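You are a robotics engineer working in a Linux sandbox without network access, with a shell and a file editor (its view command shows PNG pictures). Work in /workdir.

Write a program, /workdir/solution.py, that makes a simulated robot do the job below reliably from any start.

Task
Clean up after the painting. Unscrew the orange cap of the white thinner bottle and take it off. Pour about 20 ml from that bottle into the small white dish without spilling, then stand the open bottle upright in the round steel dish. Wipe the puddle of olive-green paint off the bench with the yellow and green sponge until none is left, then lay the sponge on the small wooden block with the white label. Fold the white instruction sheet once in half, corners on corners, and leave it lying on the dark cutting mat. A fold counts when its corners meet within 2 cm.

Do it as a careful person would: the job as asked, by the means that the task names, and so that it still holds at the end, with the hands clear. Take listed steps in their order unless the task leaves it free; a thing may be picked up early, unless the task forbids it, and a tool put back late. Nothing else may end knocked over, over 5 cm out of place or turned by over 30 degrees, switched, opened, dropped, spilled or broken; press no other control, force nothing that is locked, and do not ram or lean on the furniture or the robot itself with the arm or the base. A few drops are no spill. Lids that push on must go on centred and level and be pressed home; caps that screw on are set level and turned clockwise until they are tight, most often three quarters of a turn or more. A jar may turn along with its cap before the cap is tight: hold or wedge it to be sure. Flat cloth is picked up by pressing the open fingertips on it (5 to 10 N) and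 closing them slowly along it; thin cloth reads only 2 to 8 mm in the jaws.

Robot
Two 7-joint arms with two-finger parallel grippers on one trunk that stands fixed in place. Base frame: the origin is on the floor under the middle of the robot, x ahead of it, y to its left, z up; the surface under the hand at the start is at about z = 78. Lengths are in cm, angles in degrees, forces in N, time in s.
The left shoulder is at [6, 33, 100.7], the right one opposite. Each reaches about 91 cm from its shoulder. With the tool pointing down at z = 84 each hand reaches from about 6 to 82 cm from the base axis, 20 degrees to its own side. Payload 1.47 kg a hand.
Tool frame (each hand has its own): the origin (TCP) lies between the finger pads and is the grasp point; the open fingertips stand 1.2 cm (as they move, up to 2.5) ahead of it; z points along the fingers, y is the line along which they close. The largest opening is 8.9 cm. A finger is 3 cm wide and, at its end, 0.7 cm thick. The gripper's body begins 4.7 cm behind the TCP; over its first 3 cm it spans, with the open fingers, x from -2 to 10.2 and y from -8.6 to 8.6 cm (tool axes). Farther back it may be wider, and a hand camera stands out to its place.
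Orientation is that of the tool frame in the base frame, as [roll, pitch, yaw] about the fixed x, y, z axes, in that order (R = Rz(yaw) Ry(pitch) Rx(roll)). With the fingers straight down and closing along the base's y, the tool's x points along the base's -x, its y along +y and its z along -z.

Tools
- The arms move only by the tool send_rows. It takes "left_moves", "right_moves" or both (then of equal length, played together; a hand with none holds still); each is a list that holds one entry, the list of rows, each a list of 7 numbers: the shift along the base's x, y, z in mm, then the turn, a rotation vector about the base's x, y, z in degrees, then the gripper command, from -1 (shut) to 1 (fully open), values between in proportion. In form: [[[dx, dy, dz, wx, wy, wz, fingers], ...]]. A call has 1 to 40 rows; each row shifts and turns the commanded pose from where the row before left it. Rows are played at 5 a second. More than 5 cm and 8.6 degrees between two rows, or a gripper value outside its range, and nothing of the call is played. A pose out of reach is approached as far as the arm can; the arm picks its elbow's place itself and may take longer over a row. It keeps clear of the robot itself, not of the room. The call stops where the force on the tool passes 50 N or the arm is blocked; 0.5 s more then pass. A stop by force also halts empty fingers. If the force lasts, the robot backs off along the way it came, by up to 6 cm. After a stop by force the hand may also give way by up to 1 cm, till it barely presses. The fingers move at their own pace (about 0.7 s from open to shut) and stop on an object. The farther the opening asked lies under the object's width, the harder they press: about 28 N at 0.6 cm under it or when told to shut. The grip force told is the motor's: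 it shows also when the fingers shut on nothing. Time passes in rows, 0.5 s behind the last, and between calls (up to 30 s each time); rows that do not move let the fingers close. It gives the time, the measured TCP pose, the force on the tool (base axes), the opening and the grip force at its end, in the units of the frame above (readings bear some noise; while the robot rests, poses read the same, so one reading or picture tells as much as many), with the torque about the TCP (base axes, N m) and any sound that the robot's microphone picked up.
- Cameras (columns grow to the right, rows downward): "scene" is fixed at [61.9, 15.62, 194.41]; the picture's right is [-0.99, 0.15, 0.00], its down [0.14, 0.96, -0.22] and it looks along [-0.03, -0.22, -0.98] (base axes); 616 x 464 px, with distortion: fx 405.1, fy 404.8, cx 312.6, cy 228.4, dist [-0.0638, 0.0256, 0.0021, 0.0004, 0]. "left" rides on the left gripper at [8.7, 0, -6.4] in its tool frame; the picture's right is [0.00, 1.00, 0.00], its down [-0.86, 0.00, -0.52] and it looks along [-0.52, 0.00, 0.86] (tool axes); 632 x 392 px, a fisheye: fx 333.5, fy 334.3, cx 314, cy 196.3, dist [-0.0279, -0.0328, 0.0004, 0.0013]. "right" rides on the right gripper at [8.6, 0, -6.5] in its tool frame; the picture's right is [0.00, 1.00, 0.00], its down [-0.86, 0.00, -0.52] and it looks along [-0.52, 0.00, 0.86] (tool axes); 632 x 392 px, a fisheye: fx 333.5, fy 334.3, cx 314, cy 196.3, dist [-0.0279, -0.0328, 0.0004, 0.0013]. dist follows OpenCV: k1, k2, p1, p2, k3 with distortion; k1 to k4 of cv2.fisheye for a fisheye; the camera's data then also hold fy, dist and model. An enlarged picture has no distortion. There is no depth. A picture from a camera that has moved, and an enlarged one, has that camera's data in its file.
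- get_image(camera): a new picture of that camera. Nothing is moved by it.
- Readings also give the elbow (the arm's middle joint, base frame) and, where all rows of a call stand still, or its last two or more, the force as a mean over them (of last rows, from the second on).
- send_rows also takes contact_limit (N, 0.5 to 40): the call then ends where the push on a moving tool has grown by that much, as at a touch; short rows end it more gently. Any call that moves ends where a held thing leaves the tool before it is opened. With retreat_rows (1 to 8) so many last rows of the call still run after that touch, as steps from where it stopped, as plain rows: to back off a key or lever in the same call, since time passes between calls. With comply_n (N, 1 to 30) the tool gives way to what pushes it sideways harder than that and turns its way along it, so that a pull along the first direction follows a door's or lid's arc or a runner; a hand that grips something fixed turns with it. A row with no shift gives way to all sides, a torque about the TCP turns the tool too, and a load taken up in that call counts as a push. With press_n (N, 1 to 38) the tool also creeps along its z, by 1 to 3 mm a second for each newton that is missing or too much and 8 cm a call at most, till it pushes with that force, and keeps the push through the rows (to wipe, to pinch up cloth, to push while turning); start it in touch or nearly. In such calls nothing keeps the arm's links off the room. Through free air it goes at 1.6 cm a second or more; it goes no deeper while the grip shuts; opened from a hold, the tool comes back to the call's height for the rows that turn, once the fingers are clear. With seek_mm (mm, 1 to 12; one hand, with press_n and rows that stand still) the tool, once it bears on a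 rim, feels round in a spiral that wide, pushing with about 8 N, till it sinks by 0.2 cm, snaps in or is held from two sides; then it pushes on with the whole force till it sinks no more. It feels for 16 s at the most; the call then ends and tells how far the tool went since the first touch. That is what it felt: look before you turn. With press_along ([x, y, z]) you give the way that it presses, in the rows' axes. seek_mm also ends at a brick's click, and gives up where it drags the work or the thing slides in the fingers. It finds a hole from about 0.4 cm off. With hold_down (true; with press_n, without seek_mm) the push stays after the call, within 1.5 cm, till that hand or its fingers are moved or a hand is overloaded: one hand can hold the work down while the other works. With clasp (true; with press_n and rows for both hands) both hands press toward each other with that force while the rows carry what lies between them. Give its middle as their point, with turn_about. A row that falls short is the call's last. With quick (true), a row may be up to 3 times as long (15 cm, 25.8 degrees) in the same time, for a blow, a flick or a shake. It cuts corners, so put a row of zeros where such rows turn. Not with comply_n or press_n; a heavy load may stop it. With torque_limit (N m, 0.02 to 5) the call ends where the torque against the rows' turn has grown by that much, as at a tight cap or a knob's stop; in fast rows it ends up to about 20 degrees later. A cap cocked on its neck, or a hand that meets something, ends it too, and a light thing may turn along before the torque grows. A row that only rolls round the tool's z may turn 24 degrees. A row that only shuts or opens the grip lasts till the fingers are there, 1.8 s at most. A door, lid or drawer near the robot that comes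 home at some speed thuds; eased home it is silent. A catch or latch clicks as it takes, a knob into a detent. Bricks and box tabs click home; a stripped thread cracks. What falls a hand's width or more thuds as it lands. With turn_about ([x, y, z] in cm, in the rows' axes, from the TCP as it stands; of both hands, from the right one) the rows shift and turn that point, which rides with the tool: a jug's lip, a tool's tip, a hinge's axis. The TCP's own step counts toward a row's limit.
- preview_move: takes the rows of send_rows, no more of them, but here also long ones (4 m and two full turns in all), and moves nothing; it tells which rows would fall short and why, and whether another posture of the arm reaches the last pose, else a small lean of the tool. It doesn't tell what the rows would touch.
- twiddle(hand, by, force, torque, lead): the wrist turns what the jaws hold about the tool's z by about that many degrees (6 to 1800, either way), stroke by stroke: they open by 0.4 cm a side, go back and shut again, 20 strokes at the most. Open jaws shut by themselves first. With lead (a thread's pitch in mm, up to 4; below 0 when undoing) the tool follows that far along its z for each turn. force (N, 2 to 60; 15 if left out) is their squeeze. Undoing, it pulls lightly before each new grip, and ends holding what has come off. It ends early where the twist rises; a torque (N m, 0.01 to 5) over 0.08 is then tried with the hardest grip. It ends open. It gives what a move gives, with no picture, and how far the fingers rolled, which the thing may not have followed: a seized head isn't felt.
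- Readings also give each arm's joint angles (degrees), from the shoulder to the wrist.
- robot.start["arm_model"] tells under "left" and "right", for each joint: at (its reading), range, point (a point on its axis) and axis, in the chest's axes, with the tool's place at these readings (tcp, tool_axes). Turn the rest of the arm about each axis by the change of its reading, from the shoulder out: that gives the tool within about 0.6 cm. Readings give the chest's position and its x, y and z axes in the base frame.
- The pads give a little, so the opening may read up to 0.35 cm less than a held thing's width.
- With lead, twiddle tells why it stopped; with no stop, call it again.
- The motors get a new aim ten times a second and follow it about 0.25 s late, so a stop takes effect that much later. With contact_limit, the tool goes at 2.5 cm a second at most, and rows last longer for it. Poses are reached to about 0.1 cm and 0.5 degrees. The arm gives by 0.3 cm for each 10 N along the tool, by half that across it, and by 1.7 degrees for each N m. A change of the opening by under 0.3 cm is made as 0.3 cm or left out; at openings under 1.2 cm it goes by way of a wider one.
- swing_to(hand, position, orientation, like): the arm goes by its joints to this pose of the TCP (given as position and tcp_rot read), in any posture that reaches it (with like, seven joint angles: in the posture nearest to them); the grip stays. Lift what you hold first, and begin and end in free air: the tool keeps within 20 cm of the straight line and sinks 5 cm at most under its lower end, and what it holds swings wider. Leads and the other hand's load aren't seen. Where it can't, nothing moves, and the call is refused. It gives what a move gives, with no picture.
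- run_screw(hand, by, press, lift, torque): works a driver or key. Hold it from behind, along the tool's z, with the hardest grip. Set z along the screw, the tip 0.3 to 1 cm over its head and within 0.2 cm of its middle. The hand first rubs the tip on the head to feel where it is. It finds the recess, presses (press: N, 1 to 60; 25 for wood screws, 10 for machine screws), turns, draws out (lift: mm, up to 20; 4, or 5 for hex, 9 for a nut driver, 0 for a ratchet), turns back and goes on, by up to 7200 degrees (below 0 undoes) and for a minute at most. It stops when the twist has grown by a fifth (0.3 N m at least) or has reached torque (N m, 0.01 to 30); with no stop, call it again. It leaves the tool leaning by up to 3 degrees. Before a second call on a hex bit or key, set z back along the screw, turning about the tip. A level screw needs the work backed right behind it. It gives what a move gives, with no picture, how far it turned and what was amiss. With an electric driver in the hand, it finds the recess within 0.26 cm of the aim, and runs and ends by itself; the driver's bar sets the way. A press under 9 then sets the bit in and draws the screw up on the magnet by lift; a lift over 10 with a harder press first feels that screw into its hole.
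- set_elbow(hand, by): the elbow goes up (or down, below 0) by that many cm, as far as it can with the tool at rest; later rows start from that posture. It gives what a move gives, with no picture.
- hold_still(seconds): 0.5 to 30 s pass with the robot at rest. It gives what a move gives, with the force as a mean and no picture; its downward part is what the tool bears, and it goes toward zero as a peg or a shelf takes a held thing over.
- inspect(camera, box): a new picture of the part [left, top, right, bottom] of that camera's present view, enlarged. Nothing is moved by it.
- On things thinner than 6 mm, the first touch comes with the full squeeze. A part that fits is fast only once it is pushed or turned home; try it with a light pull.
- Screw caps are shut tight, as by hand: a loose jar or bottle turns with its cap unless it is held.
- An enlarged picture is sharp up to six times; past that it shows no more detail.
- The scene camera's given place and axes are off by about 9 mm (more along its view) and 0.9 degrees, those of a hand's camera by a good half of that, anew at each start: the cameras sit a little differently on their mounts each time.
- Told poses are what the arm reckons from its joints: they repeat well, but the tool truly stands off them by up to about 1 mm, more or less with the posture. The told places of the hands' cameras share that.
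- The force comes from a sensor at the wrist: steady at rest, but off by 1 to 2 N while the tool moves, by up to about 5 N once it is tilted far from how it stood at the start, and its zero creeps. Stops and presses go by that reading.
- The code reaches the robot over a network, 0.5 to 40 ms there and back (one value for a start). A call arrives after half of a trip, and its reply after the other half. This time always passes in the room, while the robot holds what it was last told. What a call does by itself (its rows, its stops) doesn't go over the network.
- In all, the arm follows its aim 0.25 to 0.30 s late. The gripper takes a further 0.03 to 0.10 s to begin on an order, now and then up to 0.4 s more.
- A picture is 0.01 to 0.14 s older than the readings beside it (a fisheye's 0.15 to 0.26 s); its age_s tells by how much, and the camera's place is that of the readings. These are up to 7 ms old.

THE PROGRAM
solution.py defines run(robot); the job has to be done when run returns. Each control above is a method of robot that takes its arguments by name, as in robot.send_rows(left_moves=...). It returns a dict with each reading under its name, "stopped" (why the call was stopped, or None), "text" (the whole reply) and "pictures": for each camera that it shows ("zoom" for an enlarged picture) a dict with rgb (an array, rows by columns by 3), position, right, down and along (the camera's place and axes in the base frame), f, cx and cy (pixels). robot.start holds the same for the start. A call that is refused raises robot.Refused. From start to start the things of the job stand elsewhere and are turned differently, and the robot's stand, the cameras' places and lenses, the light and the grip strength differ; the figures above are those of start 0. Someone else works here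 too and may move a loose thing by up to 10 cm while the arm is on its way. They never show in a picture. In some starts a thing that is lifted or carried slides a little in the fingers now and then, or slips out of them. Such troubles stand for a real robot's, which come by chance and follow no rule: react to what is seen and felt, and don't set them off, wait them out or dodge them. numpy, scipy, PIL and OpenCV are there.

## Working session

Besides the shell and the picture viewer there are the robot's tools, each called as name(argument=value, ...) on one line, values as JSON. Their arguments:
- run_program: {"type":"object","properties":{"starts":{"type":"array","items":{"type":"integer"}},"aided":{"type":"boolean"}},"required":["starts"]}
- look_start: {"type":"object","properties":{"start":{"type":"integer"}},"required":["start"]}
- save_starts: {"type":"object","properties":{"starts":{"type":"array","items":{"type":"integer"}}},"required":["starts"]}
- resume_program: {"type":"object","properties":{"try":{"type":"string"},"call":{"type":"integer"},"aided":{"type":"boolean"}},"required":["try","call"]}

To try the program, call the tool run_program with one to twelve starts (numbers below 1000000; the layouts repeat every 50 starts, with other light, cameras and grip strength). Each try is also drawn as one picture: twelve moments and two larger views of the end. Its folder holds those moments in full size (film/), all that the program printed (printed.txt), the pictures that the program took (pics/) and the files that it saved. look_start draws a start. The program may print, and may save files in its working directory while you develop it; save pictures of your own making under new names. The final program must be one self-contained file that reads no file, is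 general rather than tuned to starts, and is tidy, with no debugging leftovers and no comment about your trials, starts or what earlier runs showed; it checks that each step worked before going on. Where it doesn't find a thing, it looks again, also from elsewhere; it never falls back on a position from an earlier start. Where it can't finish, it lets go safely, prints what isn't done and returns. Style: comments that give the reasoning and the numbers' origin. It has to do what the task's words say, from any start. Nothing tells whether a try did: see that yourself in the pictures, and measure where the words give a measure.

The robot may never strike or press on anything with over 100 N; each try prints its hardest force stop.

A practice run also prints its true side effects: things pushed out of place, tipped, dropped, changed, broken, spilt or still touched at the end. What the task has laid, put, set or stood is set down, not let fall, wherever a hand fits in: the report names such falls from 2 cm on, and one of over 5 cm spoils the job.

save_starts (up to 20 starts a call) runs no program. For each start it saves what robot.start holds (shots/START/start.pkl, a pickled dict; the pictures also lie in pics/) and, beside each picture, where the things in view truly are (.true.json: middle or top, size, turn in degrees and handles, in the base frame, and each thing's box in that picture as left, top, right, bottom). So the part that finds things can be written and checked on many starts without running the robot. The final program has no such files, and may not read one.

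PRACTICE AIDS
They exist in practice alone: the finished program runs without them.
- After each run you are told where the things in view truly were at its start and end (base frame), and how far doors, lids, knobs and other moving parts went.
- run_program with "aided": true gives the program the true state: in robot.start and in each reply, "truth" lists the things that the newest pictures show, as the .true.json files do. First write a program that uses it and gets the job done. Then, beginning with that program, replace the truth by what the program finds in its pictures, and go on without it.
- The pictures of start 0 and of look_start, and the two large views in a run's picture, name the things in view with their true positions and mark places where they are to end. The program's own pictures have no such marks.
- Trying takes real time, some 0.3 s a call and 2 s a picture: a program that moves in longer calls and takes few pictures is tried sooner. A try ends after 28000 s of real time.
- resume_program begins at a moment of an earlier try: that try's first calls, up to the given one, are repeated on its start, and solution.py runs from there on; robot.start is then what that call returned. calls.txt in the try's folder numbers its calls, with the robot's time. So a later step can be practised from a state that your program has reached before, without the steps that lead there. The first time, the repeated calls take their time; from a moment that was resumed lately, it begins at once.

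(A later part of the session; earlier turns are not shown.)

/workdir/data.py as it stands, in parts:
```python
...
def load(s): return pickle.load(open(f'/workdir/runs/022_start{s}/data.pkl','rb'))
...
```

```bash
cd /workdir && sed -n 300,570p src/h_job.py; cat src/j_run.py
```

```text
        """Puts the cap away. One that slips out is left where it falls till the open bottle stands."""
        with suppress(Slipped):
            if self.left.carrying:
                return self.put_cap_aside()
        self.cap_fell = True
        self.left.park()

    def see_mouth(self, view=None):
        """Notes how the open bottle sits in the right hand, where it can slide. False if the mouth isn't seen."""
        right = self.right
        pos, rot = right.pos + right.rot @ self.mouth[0], right.rot @ self.mouth[1]
        found = find_mouth(view or right.zoom(pos, 3), pos, rot)
        if found is not None:
            self.mouth = right.rot.T @ (found[0] - right.pos), right.rot.T @ found[1]
        return found is not None

    def follow_mouth(self, view=None):
        if not self.see_mouth(view) and not self.see_mouth():
            raise Trouble("the bottle's open mouth isn't in sight")

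    def holding(self, mouth, way, tilt):
        """The right hand's pose that has the bottle's mouth there, tilted that far toward an azimuth."""
        tipped = np.degrees(np.arctan2(-self.mouth[1][2, 0], self.mouth[1][0, 0]))
        rot = pointing(way, 90 - tilt - tipped)
        return mouth - rot @ self.mouth[0], rot

    def pouring(self, tilt, lift=0.0, aside=0.0):
        """The pose that pours into the dish at that tilt."""
        right, dish = self.right, at(self.room.poses[DISH], 0)
        # The wrist, 27 cm behind the lip as the hand comes in level, has to stay 35 cm from the shoulder.
        span = apart(dish, right.shoulder)
        way = right.outward(dish) + np.degrees(np.arccos(np.clip((span ** 2 + 27 ** 2 - 35 ** 2) / (54 * span), -1, 1)))
        sin, cos = np.sin(np.radians(tilt)), np.cos(np.radians(tilt))
        # The stream leaves the lip a little forward, so the lip stays 0.4 cm short of the middle.
        lip = dish - 0.4 * heading(way) + aside * heading(way + 90)
        under = self.room.highest(lip - np.outer(range(4, 13), heading(way)), 3, [DISH])
        lip[2] = max(84.0, max(under, 79.8) + 1 + BOTTLE_HEIGHT * cos + 1.2 * sin) + lift
        return self.holding(lip + MOUTH * (Z * sin - heading(way) * cos), way, tilt), way

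    def go_to_dish(self):
        """Brings the bottle, still too upright to run, over the dish as it stands now."""
        right = self.right
        for _ in range(4):
            before = self.room.poses[DISH]
            for aside, lift in (9, 4), (-9, 4), (12, 14), (-12, 14):  # beside it, or the bottle would hide it
                right.travel(*self.pouring(45, lift, aside)[0], step=2.5, turn=5)
                if self.room.refind(DISH, [right.look()]):
                    break
            else:
                raise Trouble("the white dish is no longer where it was")
            if apart(before, self.room.poses[DISH]) < 3:
                break
        right.travel(*self.pouring(45, lift=2)[0], step=2.5, turn=5)

    def pour(self):
        """Pours, tilts back, reads the level once it has settled, and tops up if need be."""
        right = self.right
        self.place_of(DISH)
        self.follow_mouth()
        right.travel(MEETING, pointing(APPROACH, 45), turn=5)
        self.go_to_dish()
        tilt, ml = 66.0, 0.0
        try:
            empty = self.tilt_to(tilt)
            for _ in range(4):
                # Half of a step's 3 ml comes before the level is read, and 3 ml more till the stream ends.
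                tilt = self.let_run(tilt, empty, max(DOSE - 4.5, ml + 1))
                ml = poured(self.tilt_to(tilt - 9, wait=3), empty)
                print('  settled', ml)  #DEV
                if ml > DOSE - 3.2:  # the least that can be topped up is about twice what is then missing
                    break
        finally:
            if right.carrying:
                right.path([self.pouring(t)[0] for t in (tilt - 10, 60, 45)] + [self.pouring(45, lift=6)[0]],
                           step=2, turn=4)
        if abs(ml - DOSE) > DOSE / 4:
            raise Trouble(f"the dish holds {ml:.0f} ml")

    def let_run(self, tilt, empty, enough):
        """Tilts on till the dish holds enough ml, and returns the last tilt."""
        running = False
        while tilt < 110:
            ml = poured(self.tilt_to(tilt), empty)
            print('  tilt', round(tilt, 1), round(ml, 1), 0.0, self.right.state["time_s"])  #DEV
            if ml > enough:
                break
            # A degree gives about 4 ml. The tilt keeps growing: once the stream stalls, it starts with a gulp.
            running = running or ml > 0
            tilt += 0.5 if running else 1 if tilt > 77 else 3
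        return tilt

    def tilt_to(self, tilt, wait=0.0):
        """Tilts the bottle over the dish, lets it run, and gives the tint of the dish's wall."""
        right = self.right
        for _ in range(3):
            pose, way = self.pouring(tilt)
            right.move(*pose, step=1.5, turn=2)
            right.arrive(*pose)
            time.sleep(wait)
            view = right.zoom(at(self.room.poses[DISH], DISH.top), 4.8)
            self.log.append((tilt, way, view.picture, right.mount, right.tone, self.room.poses[DISH], self.mouth, right.pos, right.rot, right.state['time_s']))  #DEV
            self.follow_mouth(view)
            rim = find_rim(view, self.room.poses[DISH])
            if rim is not None and apart(rim, self.room.poses[DISH]) < 0.5:
                self.room.poses[DISH] = at(rim, 0)
                return wall_tint(view, rim, way)
            print('  RIM', rim)  #DEV
            right.path([self.pouring(60)[0], self.pouring(45, lift=2)[0]], step=2, turn=6)
            self.go_to_dish()
        raise Trouble("the white dish isn't seen under the bottle")

    def stand_bottle(self):
        """The left hand takes the open bottle by its neck and stands it in the steel dish."""
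        left, right = self.left, self.right
        self.place_of(STEEL)
        mouth = MEETING + 6.1 * Z
        right.travel(MEETING, pointing(APPROACH, 45), step=2.5, turn=5)
        right.travel(*self.holding(mouth, APPROACH, 0), turn=5)
        self.follow_mouth()
        right.move(*self.holding(mouth, APPROACH, 0), step=1)
        left.opening = 4.5
        left.travel(mouth + 6 * Z, pointing(APPROACH))
        left.move(mouth + Z, step=1.5)  # the fingertips then cover the neck's 1.5 cm
        if not left.hold(0, 2.05):
            raise Trouble("the left hand doesn't get hold of the neck")
        right.release(OPEN)
        right.shift(-7 * heading(APPROACH), step=2)
        right.travel(WAITING, pointing(APPROACH))
        z = 79.4 + BOTTLE_HEIGHT + 1  # the dish's floor is raised by 1.4 cm
        for _ in range(4):
            pose = self.room.poses[STEEL]
            camera = left.outward(pose) - 30
            # The hanging bottle hides what is under it, so the dish is first brought under the camera.
            left.travel(at(pose, z + 5) - 8 * heading(camera), pointing(camera), step=2.5, turn=6)
            seen = self.spot(left, STEEL)
            if apart(seen, pose) > 2:
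                continue
            left.move(at(seen, z + 5), step=2)
            if self.set_down(left, seen, z, 5):
                break
        else:
            raise Trouble("the bottle can't be stood in the steel dish")
        self.room.poses[BOTTLE] = at(seen, 0)
        mouth = at(seen, z - 1)
        if find_mouth(left.zoom(mouth, 3.5), mouth, pointing(camera, 90)) is None:
            raise Trouble("the bottle doesn't stand upright in the steel dish")
        left.park()

    # ---- the paint

    def take_sponge(self):
        """Ends with the sponge in the right hand; the left one fetches it if need be."""
        def take(hand):
            # Across its narrow side, squeezed by a quarter: a harder grip pops it out.
            z = 3.3 + self.room.highest(self.place_of(SPONGE), 0, [SPONGE])
            return self.take(hand, SPONGE, z, OPEN, 4.4, 4.6, lambda pose: [pose[2], pose[2] + 180])

        left, right = self.left, self.right
        for _ in range(3):
            if take(right):
                del self.room.poses[SPONGE]
                right.shift(Z * 5.5, step=1.5)
                return
            right.park()
            if not take(left):
                break
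            self.put_on_bench(left, SPONGE, 81.8, OPEN, 6.5, range(0, 360, 15), self.between_hands(SPONGE))
        raise Trouble("the sponge is out of reach")

    def paint_left(self, middle):
        """The places where the left camera sees paint, on a grid round the puddle's middle."""
        left = self.left
        left.travel(*vantage(middle, 40, pointing(left.outward(middle), 23)))  # from straight above, past the bottle
        view = left.zoom(middle, 15)
        left.park()
        plan = Plan(view, middle, 13, BENCH, 0.0625)
        redness, warmth, _ = (plan.draw(tint) for tint in view.tints)
        bench = plan.seen.copy()
        sight = plan.points - view.position
        for shape in self.room.poses:  # a thing hides the bench behind it as well
            for z in np.linspace(BENCH, self.room.taken[shape][3], 7):
                bench &= self.room.gaps(shape, view.position + sight * ((z - view.position[2]) / sight[..., 2:])) > 0.6
        bench &= (plan.points - at(self.room.poses[SHEET], 0)) @ heading(wrap(self.room.poses[SHEET][2], 180)) < -14  # short of the mat
        self.log.append(('paint', plan.rgb, redness, warmth, bench))  #DEV
        paint = bench & (redness < np.median(redness[bench]) - 0.075) & (warmth > 0.3)
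        paint = ndimage.binary_opening(paint, np.ones((2, 2)))
        return plan.points[::4, ::4], paint.reshape(len(paint) // 4, 4, -1, 4).mean((1, 3))

    def wiping_room(self, grid, camera):
        """Where the sponge's middle may go, with the hand turned that way."""
        points = grid[::2, ::2, None]
        outline = oblong(9.4, 6.6, 0, 0.5)[::3] @ matrix(Z * camera).T
        outline = np.vstack([outline, (outline + np.roll(outline, 1, 0)) / 2])
        hand = hand_points(Z * 3.5, pointing(camera), 4.6)
        room = np.minimum(self.room.clearance(points + outline) - 0.5, self.room.clearance(points + hand) - 1.2)
        room = np.minimum(room, self.room.gaps(SHEET, points + outline).min(-1) - 1.0)
        return cv2.resize(room, grid.shape[1::-1]) > 0

    def wipe(self):
        right, room = self.right, self.room
        views = self.look_around()  # what stands round the puddle may have been moved by now
        for shape in DISH, SPONGE, BLOCK, SHEET:
            room.refind(shape, views)
        if room.puddle is None:
            room.find_puddle(views)
        if room.puddle is None:
            raise Trouble("no puddle was found")
        middle = room.puddle.mean(0)
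        self.take_sponge()
        aside = at(middle - 22 * Y, 87.5)
        self.carry(right, aside, right.rot, 4.0, SPONGE)
        for round_ in range(12):
            grid, paint = self.paint_left(middle)
            print('  paint', round_, round(paint.sum() / 16, 3), right.state['time_s'])  #DEV
            if round_ == 0:
                # The paint may have drawn together; the faint film that it leaves is wiped as well.
                paint = np.maximum(paint, np.linalg.norm(grid[:, :, None] - room.puddle, axis=-1).min(-1) < 0.4)
            if paint.sum() == 0:
                return
            rooms = {camera: self.wiping_room(grid, camera) for camera in range(-90, 181, 30)}
            camera, allowed, stops = plan_wipe(paint, rooms, (-1) ** round_)
            print('  plan', camera, [grid[stop][:2] for stop in stops])  #DEV
            if not stops:
                break
            rot = pointing(camera)
            right.travel(aside, rot)
            for stop in stops:
                self.rub(grid[stop], grid[allowed], rot, 2.5 if round_ == 0 else 1.5)
            right.travel(aside, rot, step=2.5)
        raise Trouble(f"about {paint.sum() / 16:.1f} square cm of paint are left")

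    def rub(self, spot, allowed, rot, radius):
        """Lands the sponge on the paint, which soaks up the bulk, and then wipes in slow rounds:
        a straight or fast stroke would only push beads of paint ahead of it."""
        right = self.right
        right.path([(at(spot, 87.0), rot), (at(spot, 82.6), rot)], step=2.5)
        if not right.touch(2.5, limit=2):
            raise Trouble("the sponge doesn't meet the bench")
        wanted = [spot + heading(angle) * radius * min(angle / 270, 1, (720 - angle) / 90) for angle in range(45, 721, 45)]
        way = [allowed[np.argmin(np.linalg.norm(allowed - point, axis=1))] for point in wanted]
        right.path([(at(point, right.pos[2]), rot) for point in way], step=0.7, press_n=4)
        right.move(at(right.pos, 87.0), step=1.5)

    def lay_sponge(self):
        right = self.right
        self.left.park()
        if not right.carrying:
            self.take_sponge()
        z = 81.8 + BLOCK.top - BENCH
        for _ in range(4):
            pose = self.place_of(BLOCK)
            label = at(pose, 0) - 5 * heading(pose[2])
            rot = self.roomiest(right, at(pose, z), [pose[2], pose[2] + 180], OPEN, [BLOCK])
            # The sponge hides what is under it, so the label is first brought under the camera.
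            right.rise(88)
            right.travel(at(label - 4 * rot[:, 0], 96), rot, step=2.5, turn=6)
            seen = self.spot(right, BLOCK)
            if apart(seen, pose) > 2 or abs(wrap(seen[2] - pose[2])) > 15:
                continue
            right.move(at(seen, z + 5), step=2)
            if self.set_down(right, seen, z, OPEN):
                break
        else:
            raise Trouble("the sponge can't be laid on the block")
        view = right.look()
        lying = SPONGE.raised(BLOCK.top - BENCH).matches([view], seen, 4)
        print('  lying', lying[:1], seen)  #DEV
        if not lying or lying[0][1] < FOUND or apart(lying[0][0], seen) > 2.5:
            raise Trouble("the sponge doesn't lie on the block")
        self.room.poses[SPONGE], self.room.taken[SPONGE] = lying[0][0], (*ROOM_TAKEN[SPONGE][:3], 83.0)
        right.park()
from i_fold import *


# --------------------------------------------------------------- the whole job

def run(robot):
    job = Job(robot)
    run.job = job  #DEV
    undone = []

    def attempt(what, step, *arguments):
        """Does one step; true if it worked."""
        try:
            step(*arguments)
            print('DONE', what, job.left.state['time_s'])  #DEV
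            return True
        except (Trouble, robot.Refused) as trouble:
            import traceback; print('FAIL', what, repr(trouble), traceback.format_exc().split('File ')[-2][:150].replace('\n', ' '))  #DEV
            undone.append(f"{what} ({trouble})")
            return False

    if not attempt("the whole job", job.survey):
        print("Not done:", undone[0])
        return
    if attempt("opening the bottle, and so pouring and standing it in the steel dish", job.despite_slips, job.uncap, CAP):
        attempt("laying the cap aside", job.free_left_hand)
        attempt("pouring 20 ml into the white dish", job.pour)
        attempt("standing the bottle in the steel dish", job.stand_bottle)
    attempt("clearing the hands", job.clear_hands)
    if job.cap_fell:
        attempt("picking up the fallen cap", job.despite_slips, job.put_cap_aside, LOOSE_CAP)
    attempt("wiping up the paint", job.despite_slips, job.wipe, SPONGE)
    attempt("laying the sponge on the block", job.despite_slips, job.lay_sponge, SPONGE)
    attempt("clearing the hands", job.clear_hands)
    attempt("folding the sheet", Fold(job).run)
    attempt("clearing the hands", job.clear_hands)
    print("Not done: " + "; ".join(undone) if undone else "The job is done.")
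```

```bash
cd /workdir && cat src/i_fold.py; cat devmain.py inject.py tmp/ed.py tmp/dev_solution.py build.py
```

```text
from h_job import *


# ------------------------------------------------------------------- the sheet

LENGTH, WIDTH = 29.7, 21.0  # A4


def steps_down(image, axis):
    """How far the light falls from the 0.3 cm before each cell (0.05 cm) to the 0.3 cm behind it.
    Paper against the mat gives the full 0.5, a printed line much less."""
    return np.clip(ndimage.correlate1d(image, np.r_[np.ones(6), 0, -np.ones(6)] / 6, axis), -0.1, 0.5)


def light_at(view, pose, along, across, turn):
    """The light on a grid round the far end of a sheet at `pose`, the grid turned by `turn`."""
    grid = np.dstack([*np.meshgrid(along, across, indexing="ij"), np.zeros((len(along), len(across)))])
    return view.sample(view.logs[..., 2], SHEET.placed(pose, grid @ matrix(Z * turn).T + [LENGTH / 2, 0, 78.35]))


def find_end(view, pose):
    """How far ahead the paper's far end lies against the dark mat, up to 4 cm either way from
    where a sheet at `pose` has it, and how it is turned. None if it isn't seen."""
    along, turns = np.arange(-4.5, 4.5, 0.05), np.arange(-9, 9.1, 0.33)
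    fronts = np.array([steps_down(light_at(view, pose, along, np.arange(-9, 9, 0.1), turn), 0).mean(1) for turn in turns])
    fronts = ndimage.gaussian_filter(fronts, 2.5)  # the clipped steps have flat tops
    best, row = np.unravel_index(np.argmax(fronts), fronts.shape)
    print('  end', fronts.max().round(2), along[row].round(2), turns[best].round(2))  #DEV
    return (along[row], turns[best]) if fronts.max() > 0.15 else None


def ending_at(pose, end, aside=0.0):
    """The pose of a sheet whose far end was found like that."""
    turn = pose[2] + end[1]
    return at(pose + LENGTH / 2 * heading(pose[2]) + matrix(Z * turn) @ [end[0] - LENGTH / 2, aside, 0], turn)


def printed(view, pose, end):
    """Whether that end shows the printed side, which has a frame line 0.7 cm inside its edge.
    The line dims the light by 0.15 or more; the blank back varies by under 0.01."""
    band = cv2.blur(light_at(view, pose, end[0] - np.arange(0.4, 1.4, 0.03), np.arange(-8, 8, 0.1), end[1]), (9, 1))
    print('  printed', np.median(np.median(band, 0) - band.min(0)))  #DEV
    return np.median(np.median(band, 0) - band.min(0)) > 0.05


def refine_sheet(view, pose):
    """The sheet's pose from its far end and the sides there, as far as they are seen."""
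    end = find_end(view, pose)
    if end is None:
        return pose
    across = np.arange(-14, 14, 0.05)
    strip = light_at(view, pose, end[0] - np.arange(0.3, 4, 0.1), across, end[1])
    lefts = ndimage.gaussian_filter1d(steps_down(strip, 1).mean(0), 2.5)
    rights = ndimage.gaussian_filter1d(steps_down(strip[:, ::-1], 1).mean(0)[::-1], 2.5)
    sides = (lefts[:, None] + rights) / 2 * (np.abs(across[:, None] - across - WIDTH - 0.2) < 0.8)
    left, right = np.unravel_index(np.argmax(sides), sides.shape)
    print('  sides', sides.max().round(2), across[left].round(2), across[right].round(2))  #DEV
    return ending_at(pose, end, (across[left] + across[right]) / 2 if sides.max() > 0.25 else 0)


class Fold:
    """Folds the near half of the sheet over onto the far half. A full pinch would crumple it, so
    the left hand only arches it, and the right one goes in under the arch and turns the half over.
    Places on the sheet are: along it from the near edge, left of its middle, up from the bench."""

    def __init__(self, job):
        self.job, self.left, self.right, self.room = job, job.left, job.right, job.room
        self.pose = None

    def offset(self, along, left, up=0.0):
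        return matrix(Z * self.pose[2]) @ [along, left, up]

    def place(self, along, left, up=0.0):
        return at(self.pose, BENCH) + self.offset(along - LENGTH / 2, left, up)

    def leaning(self, toward, lean, camera):
        """The tool leant toward an azimuth of the sheet, its camera that far round from there."""
        return pointing(self.pose[2] + toward + camera, lean, self.pose[2] + toward)

    def tips(self, place, rot, width=0.0):
        """The pose that has the middle of the fingertips at that place."""
        return self.place(*place) - rot[:, 2] * tip_ahead(width), rot

    def note(self, tag, *hands):  #DEV
        truth = [t for t in self.left.state.get('truth', []) if t['name'] == 'instruction sheet']  #DEV
        if 'truth' not in self.left.state: return  #DEV
        views = {hand.side: hand.look() for hand in hands}  #DEV
        truth = [t for t in self.left.state.get('truth', []) if t['name'] == 'instruction sheet']  #DEV
        corners = np.array(truth[0]['own_corners']) if truth else None  #DEV
        self.job.log.append((tag, {side: (v.picture, getattr(self, side).mount, v.tone) for side, v in views.items()}, corners,  #DEV
                             self.pose.copy(), {h.side: (h.pos, h.rot, h.width, h.reading('elbow')) for h in (self.left, self.right)}))  #DEV
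        if truth:  #DEV
            local = (corners - self.place(0, 0)) @ matrix(Z * self.pose[2])  #DEV
            print(' ', tag, local.round(1).tolist(), np.linalg.norm(corners[:2] - corners[:1:-1], axis=1))  #DEV

    def find(self):
        """Ends with the left hand close over the sheet, which it has just seen there."""
        left = self.left
        left.opening = OPEN
        for _ in range(4):
            pose = self.job.place_of(SHEET)
            self.pose = np.r_[pose[:2], wrap(pose[2], 180)]
            rot = self.leaning(0, 33, 0)  # the camera then looks straight down
            left.travel(*self.tips((11, 0, 22), rot, OPEN))
            left.move(*self.tips((11, 0, 14), rot, OPEN))
            seen = self.job.spot(left, SHEET)
            if apart(seen, pose) < 1.5 and abs(wrap(seen[2] - pose[2], 180)) < 5:
                self.pose = np.r_[seen[:2], wrap(seen[2], 180)]
                return
        raise Trouble("the sheet doesn't stay in one place")

    def entry(self, toward, lean, side=0.0):
        """The poses of the shut right hand on its way under the near edge. Its fingers lie one on
        the other at first, 3 cm wide and 1.4 cm thick, and then roll to lie side by side. They go
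        in by only 1.5 cm and then rise as the edge does: pushed in further, they would dent it."""
        blade, fork = self.leaning(toward, lean, 90), self.leaning(0, 40, 0)
        lead = 1.5 * np.sin(np.radians(toward))  # coming in aslant, one corner is ahead
        poses = [self.tips((along - abs(lead), side + lead, up), blade)
                 for along, up in ((-1.3, 0.7), (0.8, 0.7), (1.8, 1.3), (2.4, 2.8))]
        roll = turn_of(fork @ blade.T)
        for part in 0.25, 0.5, 0.75, 1:
            place = (2.4 + 0.3 * part - abs(lead) * (1 - part), (side + lead) * (1 - part), 2.8 + 0.9 * part)
            poses.append(self.tips(place, matrix(roll * part) @ blade))
        return poses + [self.tips((4.4, 0, 4.6), fork)]

    def plan(self, asides):
        """How far to draw the sheet back and aside, and how the right hand comes in, so that it
        stays clear of what stands in front. Best is straight on and as flat as the knuckles let it."""
        def merit(choice):
            back, aside, toward, lean = choice
            poses = [(pos - self.offset(back, aside), rot) for pos, rot in self.entry(toward, lean)]
            room = min(self.room.clearance(np.vstack([hand_points(*pose, 0) for pose in poses]), [SHEET]),
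                       self.room.clearance(np.vstack([arm_points(self.right.shoulder, *pose) for pose in poses])) - 7)
            return 2 * min(room, 1.3) - abs(toward) / 40 - (46 - lean) / 12 - abs(back - (self.pose[0] > 68)) / 4 - aside / 8

        return max(product((-1, 0, 1), asides, range(-40, 41, 10), (46, 42, 38)), key=merit)

    def arch(self, back, aside, opening):
        """The left fingertips press on the sheet, draw it clear of the model parts beside and behind
        it, and close by 1.6 cm. That far from the edge the arch is wide there, and springs back flat."""
        left = self.left
        rot = self.leaning(0, 10, 0)
        left.path([self.tips((11, 0, up), rot, OPEN) for up in (8, 1.5)])
        unloaded = left.reading("moment")
        if not left.touch(3):
            raise Trouble("the left hand doesn't meet the sheet")
        drag = self.offset(-back, -aside)
        left.shift(drag, step=0.5, press_n=3)
        self.pose = self.pose + drag
        self.room.poses[SHEET] = self.pose.copy()
        for _ in range(6):
            # Both fingertips have to bear: the torque tells how far off the middle the force acts.
            left.grip(OPEN, rows=3, press_n=8)
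            axis = left.rot[:, 0]
            off = -100 * (left.reading("moment") - unloaded) @ axis / max(left.reading("force")[2], 1)
            if abs(off) < 1.5:
                break
            left.send([np.r_[0, 0, 0, axis * -0.8 * np.clip(off / 4.8, -1, 1)]], press_n=8)
        left.grip(opening, rows=5, press_n=8)

    def mouth(self, view):
        """Where the near edge stands highest over a finger's width, and how high."""
        sides, ups = np.arange(-4, 4.1, 0.25), np.arange(0.2, 3, 0.05)
        seen = view.sample(white(*view.tints), np.array([[self.place(0.4, side, up) for side in sides] for up in ups]))
        edge = ndimage.minimum_filter1d(seen, 7, 0, origin=-3) > 0.5  # glints on the bench are smaller
        heights = ndimage.median_filter(np.where(edge.any(0), ups[edge.argmax(0)], ups[-1]), 3)
        room = np.minimum(ndimage.minimum_filter1d(heights, 13), 2.2) - 0.05 * np.abs(sides)
        best = 6 + np.argmax(room[6:-6])
        print('  mouth', heights[::4], sides[best], room[best])  #DEV
        return sides[best], room[best]

    def go_under(self, toward, lean):
        """The shut right fingers go in under the arch, and the left hand lets it down on them.
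        Returns the rest of their way in."""
        left, right = self.left, self.right
        front, blade = self.entry(toward, lean)[0]
        right.opening = 0
        right.travel(front + self.offset(-4, 0, 17), blade)
        right.path([(front + self.offset(-1, 0, 6), blade), (front, blade)], step=2)
        side, height = self.mouth(right.look())
        self.note('arch', right)  #DEV
        if height < 1.5:  # their upper edge is 1.2 cm above the bench
            raise Trouble("the sheet doesn't arch")
        poses = self.entry(toward, lean, side)
        right.path(poses[:3], step=0.5)
        left.grip(OPEN, rows=3, press_n=5)
        return poses[3:]

    def press(self, place, rot, opening):
        """The left hand lets go of the sheet, if it holds it, and holds it down at another place."""
        left = self.left
        left.opening = opening
        left.travel(*self.tips(np.add(place, (0, 6, 8)), rot, opening))
        left.call("set_elbow", hand="left", by=20)  # or the forearm would come down on the standing bottle
        left.move(*self.tips(np.add(place, (0, 0, 2.8)), rot, opening), step=1.5)
        if not left.touch(3.2, limit=4):
            raise Trouble("the left hand doesn't meet the sheet")
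        left.shift(-0.4 * Z)  # the arm gives: this brings the force to about 6 N
        print('  press', left.reading('force'), left.reading('elbow'))  #DEV

    def let_go(self, along, left, up):
        self.left.path([(self.left.pos + 2 * Z, self.left.rot), (self.left.pos + self.offset(along, left, up), self.left.rot)], step=2)

    def lift(self, way_in):
        """With the far half held, the right hand goes on in, spreads its fingers, and turns the
        near half over on them."""
        left, right = self.left, self.right
        self.let_go(4, 2, 8)
        left.move(*self.tips((23, 6, 12), self.leaning(-20, 33, 0), OPEN))
        self.pose = refine_sheet(left.look(), self.pose)
        self.press((26.5, 7.3, 0), self.leaning(-68, 57, 0), 4.5)  # flat and from the side, out of the flap's way
        right.path(way_in[:-1], step=0.7)
        right.path(way_in[-1:], step=0.7)
        view = right.look()
        fingers = right.pos + np.array([[[1.5, side, ahead] for side in (-0.4, -0.2, 0, 0.2, 0.4)] for ahead in (1.2, 1.6, 2.0)]) @ right.rot.T
        covered = view.sample(view.tints[2], fingers).max()
        print('  covered', covered, view.sample(view.tints[2], fingers).mean())  #DEV
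        self.note('dived', right)  #DEV
        if covered < -0.7:  # the black fingers themselves are seen
            raise Trouble("the sheet doesn't lie on the right hand")
        fork = self.leaning(0, 40, 0)
        right.opening = OPEN
        right.move(*self.tips((4.9, 0, 4.8), fork, OPEN))
        right.grip(OPEN)
        # An arc round the middle of the sheet, a little too tight, so that the paper creeps up the fingers.
        right.path([self.tips(place, fork, OPEN) for place in ((6.5, 0, 5.3), (8.7, 0, 6.1), (11.3, 0, 7.3), (13.5, 0, 7.9))], step=1)
        self.note('top', right)  #DEV
        # Back from the parts behind the sheet; beyond x = 67 the hands would also be at full stretch.
        drag = self.offset(-max(self.pose[0] - 67, 1.5), 0)
        shift_both(left, right, drag)
        self.let_go(0, 12, 7)
        self.pose = self.room.poses[SHEET] = refine_sheet(left.look(), self.pose + drag)

    def align(self):
        """Lays the flap's edge on the far edge. White on white can't be measured, so the flap is
        first drawn too far, till its edge shows against the dark mat."""
        right = self.right
        # At this height the fingers' lower edges are 0.6 cm over the mat. The flap springs against
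        # them and goes along; any higher it would slip, any lower the whole sheet would go.
        fork, low = self.leaning(0, 40, 0), 1.85
        right.path([self.tips(place, fork, OPEN) for place in ((16.5, 0, 7.7), (18.7, 0, 6.3), (20, 0, 4.5), (20.5, 0, low))], step=1)
        self.note('down', right)  #DEV
        along = 22.0  # the flap reaches 2 to 7 cm past the fingertips
        for _ in range(9):
            right.move(*self.tips((along, 0, low), fork, OPEN), step=1)
            view = right.look()
            end = find_end(view, self.pose)
            self.note('laid', right)  #DEV
            if end is None:
                raise Trouble("the sheet's far end is out of sight")
            ahead, turn = end
            if printed(view, self.pose, end):
                # Still the lower half's end. If that has gone ahead, the whole sheet slides: ease off.
                self.pose = self.room.poses[SHEET] = ending_at(self.pose, end)
                along, low = along - ahead, low + 0.2 * (ahead > 0.7)
            elif ahead - abs(np.radians(turn)) * WIDTH / 2 > 0.5:
                break
            along += 1.25
        else:
            raise Trouble("the flap doesn't come over")
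        # A flap that lies askew has swung about the fold. Creasing lets out another 0.5 cm of it.
        right.move(*self.tips((along - ahead - 0.5, -0.17 * turn, low), matrix(-Z * turn) @ fork, OPEN), step=0.5)
        self.note('final', right)  #DEV
        if not right.touch(3):
            raise Trouble("the right hand doesn't meet the flap")

    def crease(self):
        """The left hand pins the flap, and the right one presses the fold flat, spot by spot: a
        stroke along it would drag the paper."""
        right = self.right
        self.press((27.3, 7.5, 0), self.leaning(-60, 40, 90), 0.0)
        right.shift(self.offset(-2, -2, 5), step=1.5)
        thumb = self.leaning(0, 25, 90)
        right.opening = 0
        right.move(*self.tips((17.5, -2, 8), thumb))
        # First 2 cm from the fold, which gathers the loop there, then on the fold itself.
        for along, side in [(17.2, side) for side in (0, 6, -6)] + [(15.8, side) for side in (-9, -6, -3, 0, 3, 6)]:
            high = 5 if along > 17 else 3
            right.path([(right.pos + Z * max(BENCH + 5 - right.pos[2], 0), thumb), self.tips((along + 0.7, side, high), thumb),
                        self.tips((along, side, 0.9), thumb)], step=1.5)
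            right.move(*self.tips((along, side, -0.1), thumb), step=0.5)
            print('  dab', along, side, right.reading('force'))  #DEV
        right.shift(3 * Z)
        self.let_go(0, 8, 10)
        right.shift(self.offset(0, -10, 12))

    def mismatch(self):
        """How far apart the corners are, from the folded sheet's outline: a flap that is short,
        long or askew leaves it longer by half as much. None if no folded sheet is seen."""
        left = self.left
        left.opening = OPEN
        left.travel(*vantage(self.place(22, 0), 34, self.leaning(-10, 31, 0)))
        view = left.look()
        self.note('end', left)  #DEV
        far, near = find_end(view, self.pose), find_end(view, at(self.place(LENGTH, 0), self.pose[2] + 180))
        if far is None or near is None:
            return None
        return 2 * abs(far[0] + near[0] + 0.1) + np.radians(abs(far[1] - near[1])) * WIDTH

    def back_out(self):
        """Both hands leave the sheet, which lies down flat again as long as it has no crease."""
        left, right = self.left, self.right
        if right.pos[2] < CLEAR:
            along = (right.pos - self.place(0, 0)) @ heading(self.pose[2])
            right.shift(self.offset(-5, 0, 4) if along < 8 else self.offset(0, 0, 10), step=1.5)
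        left.shift(2 * Z)
        left.rise(CLEAR)
        right.park()

    def run(self):
        for attempt in range(4):
            self.find()
            back, aside, toward, lean = self.plan([0] if attempt else [2.5, 4])
            print('  plan', back, aside, toward, lean)  #DEV
            try:
                self.arch(back, aside, 7.3 - 0.2 * attempt)
                self.lift(self.go_under(toward, lean))
                self.align()
                break
            except Trouble:
                print('  RETRY', sys.exc_info()[1])  #DEV
                self.back_out()
        else:
            raise Trouble("the near half doesn't come over")
        for _ in range(2):
            self.crease()
            self.right.park()
            gap = self.mismatch()
            print('  mismatch', gap)  #DEV
            if gap is not None and gap < 2:
                return self.left.park()
        raise Trouble("the folded sheet's corners don't meet")
import sys,os,re,pickle,traceback,contextlib
sys.path.insert(0,'/workdir')
from dev import *
from i_fold import *
def run(robot,plan):
    start=int(re.search(r'start(\d+)',os.getcwd()).group(1)); t0=time.time(); j=Job(robot); last=''
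    with open('log.txt','w',buffering=1) as f, contextlib.redirect_stdout(f):
        try:
            for name in ['survey']+plan.get(start,plan.get(None)).split():
                if name=='fold': Fold(j).run()
                elif name=='fold2':
                    import i_fold; i_fold.ARC=((6,0,3.8),(8.5,0,5.7),(11.3,0,7.3),(14,0,8)); Fold(j).run()
                elif name=='expb':
                    import expb; x=expb.F(j); x.start=start; x.run()
                else: getattr(j,name)()
                last=f"{name} sim {j.left.state['time_s']} real {round(time.time()-t0)}"; print(last)
        except Exception as e:
            traceback.print_exc(file=f); last+=' FAILED '+repr(e)
    pickle.dump(j.log,open('log.pkl','wb')); pickle.dump(j.left.state['trace'],open('trace.pkl','wb')); print(last)
def whole(robot):
    import j_run, inject
    inject.install(int(re.search(r'start(\d+)',os.getcwd()).group(1)))
    t0=time.time()
    with open('log.txt','w',buffering=1) as f, contextlib.redirect_stdout(f):
        try: j_run.run(robot)
        except Exception as e: traceback.print_exc(file=f); print('CRASH',repr(e))
    j=j_run.run.job; pickle.dump(j.log,open('log.pkl','wb')); pickle.dump(j.left.state['trace'],open('trace.pkl','wb'))
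    print(open('log.txt').read().splitlines()[-1],'real',round(time.time()-t0))
"""Development only: stages troubles, chosen by the thousands of the start number."""
import sys,os,re
from dev import *
from i_fold import *
def stack(): 
    f=sys._getframe(); out=[]
    while f: out.append(f.f_code.co_name); f=f.f_back
    return out
def install(start):
    Fold.note=lambda *a: None
    kind=start//1000; rng=np.random.default_rng(start); done={}
    def once(key,n=1):
        done[key]=done.get(key,0)+1; return done[key]==n
    def falsify(job,shape,lo=6,hi=10,turn=30):
        if shape in job.room.poses and once(shape.name):
            job.room.poses[shape]=job.room.poses[shape]+at(heading(rng.uniform(0,360))*rng.uniform(lo,hi),rng.uniform(-turn,turn)*bool(shape.period))
            print('  INJECT moved',shape.name,job.room.poses[shape])
    def before(cls,name,fn):
        old=getattr(cls,name)
        def new(self,*a,**k): fn(self,*a); return old(self,*a,**k)
        new.__name__=name; setattr(cls,name,new)
    if kind==2:
        before(Job,'take',lambda j,hand,shape,*a: falsify(j,shape))
        before(Job,'pour',lambda j: falsify(j,DISH))
        before(Job,'stand_bottle',lambda j: falsify(j,STEEL))
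        before(Job,'lay_sponge',lambda j: falsify(j,BLOCK))
        before(Fold,'find',lambda f: falsify(f.job,SHEET,4,8,10))
    drops={3:[('left',['travel','lift_standing'],1,0.15)],
           4:[('right',['travel','bring_bottle'],1,0.5),('left',['travel','free_left_hand'],1,0.8),('right',['travel','wipe'],4,0.5),('right',['travel','lay_sponge'],1,0.7)],
           5:[('left',['travel','take_sponge'],1,0.5),('right',['move','lay_sponge'],2,0.9),('left',['shift','uncap'],1,0.9)]}.get(kind,[])
    if drops:
        old=Hand.send
        def send(self,rows,**options):
            for i,(side,names,n,part) in enumerate(drops):
                st=stack()
                if self.side==side and (self.carrying or names[-1]=='uncap') and not options and all(x in st for x in names) and not (names[-1]=='uncap' and ('lift_standing' in st)) and once(i,n):
                    k=max(int(len(rows)*part),1); keep=self.opening
                    m=self.moves(rows[:k])[f'{side}_moves'][0][:30]
                    self.opening=OPEN if self.width>3.5 else 4.5; tail=(list(rows[k:k+2])+[np.zeros(6)]*3)[:3]
                    m+=self.moves(tail)[f'{side}_moves'][0]; self.opening=keep
                    self.state.update(self.robot.send_rows(**{f'{side}_moves':[m]}))
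                    print('  INJECT drop',side,names,self.pos)
                    return old(self,[np.zeros(6)])
            return old(self,rows,**options)
        Hand.send=send
    if kind==6:  # as after sliding by some mm
        old_take=Job.take
        def take(self,hand,shape,z,*a): return old_take(self,hand,shape,z+0.7,*a)
        Job.take=take
def sub(path,old,new):
    s=open(path).read()
    assert s.count(old)==1,(path,old,s.count(old))
    open(path,'w').write(s.replace(old,new))
def between(path,a,b,new):
    s=open(path).read(); i=s.index(a); j=s.index(b,i) if b else len(s)
    open(path,'w').write(s[:i]+new+s[j:])
A='src/a_geom.py';V='src/b_view.py';H='src/c_hand.py'; J='src/h_job.py'; F='src/i_fold.py'; R='src/f_room.py'; G='src/g_liquid.py'; N='src/j_run.py'; E_='src/e_find.py'
import sys; sys.path.insert(0,'/workdir')
import devmain
def run(robot): devmain.whole(robot)
import glob,re,sys
HEAD=open('/workdir/src/head.txt').read()
out=HEAD
for f in sorted(glob.glob('/workdir/src/[a-z]_*.py')):
    lines=[l for l in open(f).read().splitlines() if not re.match(r'from [a-z]_\w+ import \*',l) and '#DEV' not in l]
    out+='\n'.join(lines).strip('\n')+'\n\n\n'
out=re.sub(r'\n{4,}','\n\n\n',out); out=re.sub(r'\n\n\n(    )',r'\n\n\1',out)
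open(sys.argv[1] if len(sys.argv)>1 else '/workdir/solution.py','w').write(out.rstrip('\n')+'\n')
```

```bash
cd /workdir && ls runs | tail -30; cat tmp/trace.py; cat runs/037_start5022/log.txt | head -60; python - <<'E'
import pickle,glob
# all calls in which a hand's force reading dipped while the width stayed
for d in sorted(glob.glob('/workdir/runs/*/trace.pkl')):
    try: T=pickle.load(open(d,'rb'))
    except Exception as e: continue
    last={}
    for i,t in enumerate(T):
        if not isinstance(t[7],tuple): continue
        s=t[1]; w,f=t[7]
        if s in last:
            w0,f0=last[s]
            if f0>8 and f<0.6*f0 and abs(w-w0)<0.15: print(d.split('/')[3],i,t[0],s,t[2],(w0,f0),(w,f),t[-1],(t[9] or '')[:80])
        last[s]=(w,f)
E
```

```text
034_start23
034_start36
034_start8
035_start101
035_start1011
035_start109
035_start154
035_start166
035_start219
035_start226
035_start283
036_start1016
036_start2001
036_start2019
036_start3008
036_start3036
037_start2000
037_start2007
037_start2027
037_start3002
037_start3005
037_start3017
037_start3021
037_start4013
037_start4024
037_start5022
037_start5029
037_start6006
038_start5022
039_start5022
import sys,pickle,numpy as np
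np.set_printoptions(precision=0,suppress=True,linewidth=200)
T=pickle.load(open(f'/workdir/runs/{sys.argv[1]}/trace.pkl','rb')); a,b=float(sys.argv[3]),float(sys.argv[4])
for i,(name,side,t,pos,rot,q,el,w,F,stop,fn) in enumerate(T):
    if side[0]==sys.argv[2] and a<=t<=b and name not in('inspect','get_image'): print(i+1,name[:6],t,pos,'q',q,'el',el)
  calib 1253 896 0.106 [ 0.07  0.08  0.38  0.44  0.03  0.18  0.38 -0.5   0.31 -0.31 -0.38 -0.27]
  found cap [ 28.69 -31.65   0.  ] [np.float64(0.86)]
  found white dish [ 32.4  -22.77   0.  ] [np.float64(0.66), np.float64(0.26)]
  found steel dish [46.7  43.61  0.  ] [np.float64(0.53)]
  found sponge [ 31.76  31.03 126.99] [np.float64(0.69)]
  found block [ 39.66 -38.27 -93.92] [np.float64(0.68), np.float64(0.38)]
  found sheet [65.71  2.69  4.03] [np.float64(0.55), np.float64(0.26)]
DONE the whole job 22.6
  found cap [ 28.52 -31.72   0.  ] [np.float64(0.82)]
  hold right 4.32 27.8
  STOP right 9 (right hand): the force on the tool changed by as much as was asked; the commanded pose now l
  set down True -0.04000000000000625
  found cap [ 31.46 -14.59   0.  ] [np.float64(0.93)]
  hold left 2.59 28.3
  SLIP left None [ 31.43 -14.54  99.09] 65.8 2.59 0.1
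  found cap [32.24 -9.23  0.  ] [np.float64(0.81)]
  found cap [32.17 -9.23  0.  ] [np.float64(0.93)]
  hold left 2.56 27.9
  hold right 4.32 27.7
  twiddle  3.83 [0.5 0.1 0.2] [ 1.  -0.4 -1.1]
  twiddle it has come off its thread and is still held 2.59 [ 0.4 -0.1  0.5] [ 0.7  0.1 -1.5]
  INJECT drop left ['shift', 'uncap'] [ 51.96  12.08 109.13]
  hold left 0.0 22.9
  mouth [ 0.7  -0.11 -1.17 10.73] 0.18
  twiddle it turns too hard, or the strokes slip, at about 0.72 N m 4.19 [ 0.2 -0.1  0.4] [ 0.8 -0.5 -1.7]
  twiddle it turns too hard, or the strokes slip, at about 0.67 N m 3.89 [0.5 0.2 0.5] [ 1.  -0.2 -1.6]
  twiddle it turns too hard, or the strokes slip, at about 0.69 N m 3.89 [0.1 0.2 0.4] [ 1.1 -0.4 -1.3]
  twiddle it turns too hard, or the strokes slip, at about 0.74 N m 3.89 [0.3 0.1 0.7] [ 1.3 -0.4 -1.3]
  twiddle it turns too hard, or the strokes slip, at about 0.74 N m 3.89 [-0.1  0.   0.4] [ 1.  -0.5 -1.4]
  twiddle it turns too hard, or the strokes slip, at about 0.78 N m 3.89 [0.1 0.2 0.8] [ 1.  -0.4 -1.6]
FAIL opening the bottle, and so pouring and standing it in the steel dish Trouble("the cap doesn't come off") "/workdir/src/h_job.py", line 194, in despite_slips     return step()   
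  STOP right 19 (right hand): the arm was blocked (forearm on something outside); the commanded pose is now 
  STOP right 3 (right hand): the arm was blocked; the commanded pose is now the measured one
DONE clearing the hands 353.9
  found white dish [ 32.39 -22.74   0.  ] [np.float64(0.6)]
  found sponge [ 31.76  30.98 127.03] [np.float64(0.69)]
  found block [ 39.69 -38.25 -94.08] [np.float64(0.64)]
  found sheet [65.61  2.77  4.4 ] [np.float64(0.46), np.float64(0.37)]
  found sponge [ 31.74  30.91 127.46] [np.float64(0.94)]
  hold left 4.68 8.0
  INJECT drop left ['travel', 'take_sponge'] [35.21 22.21 83.27]
  SLIP left None [35.22 22.2  83.32] 390.9 4.39 1.1
  found white dish [ 32.38 -22.76   0.  ] [np.float64(0.61)]
  found sponge [ 33.8   25.42 139.21] [np.float64(0.7)]
  found block [ 39.67 -38.28 -94.22] [np.float64(0.64)]
  found sheet [65.62  2.75  4.31] [np.float64(0.46), np.float64(0.35)]
  found sponge [ 33.83  25.44 139.18] [np.float64(0.94)]
  hold right 4.61 8.0
  paint 0 73.242 447.1
  plan 60 [array([37.45,  6.94]), array([39.7 ,  2.94]), array([33.95,  7.94]), array([38.7 ,  8.69])]
  STOP right 5 (right hand): the force on the tool changed by as much as was asked; the commanded pose now l
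  STOP right 5 (right hand): the force on the tool changed by as much as was asked; the commanded pose now l
  STOP right 5 (right hand): the force on the tool changed by as much as was asked; the commanded pose now l
  STOP right 5 (right hand): the force on the tool changed by as much as was asked; the commanded pose now l
  paint 1 0.348 518.8
  plan 30 [array([41.95,  0.69])]
  STOP right 5 (right hand): the force on the tool changed by as much as was asked; the commanded pose now l
  paint 2 0.0 542.1
DONE wiping up the paint 542.1
  found block [ 39.63 -38.31 -94.23] [np.float64(0.87)]
037_start5022 35 send_rows left 65.8 (2.59, 28.3) (2.59, 0.1) send 
```

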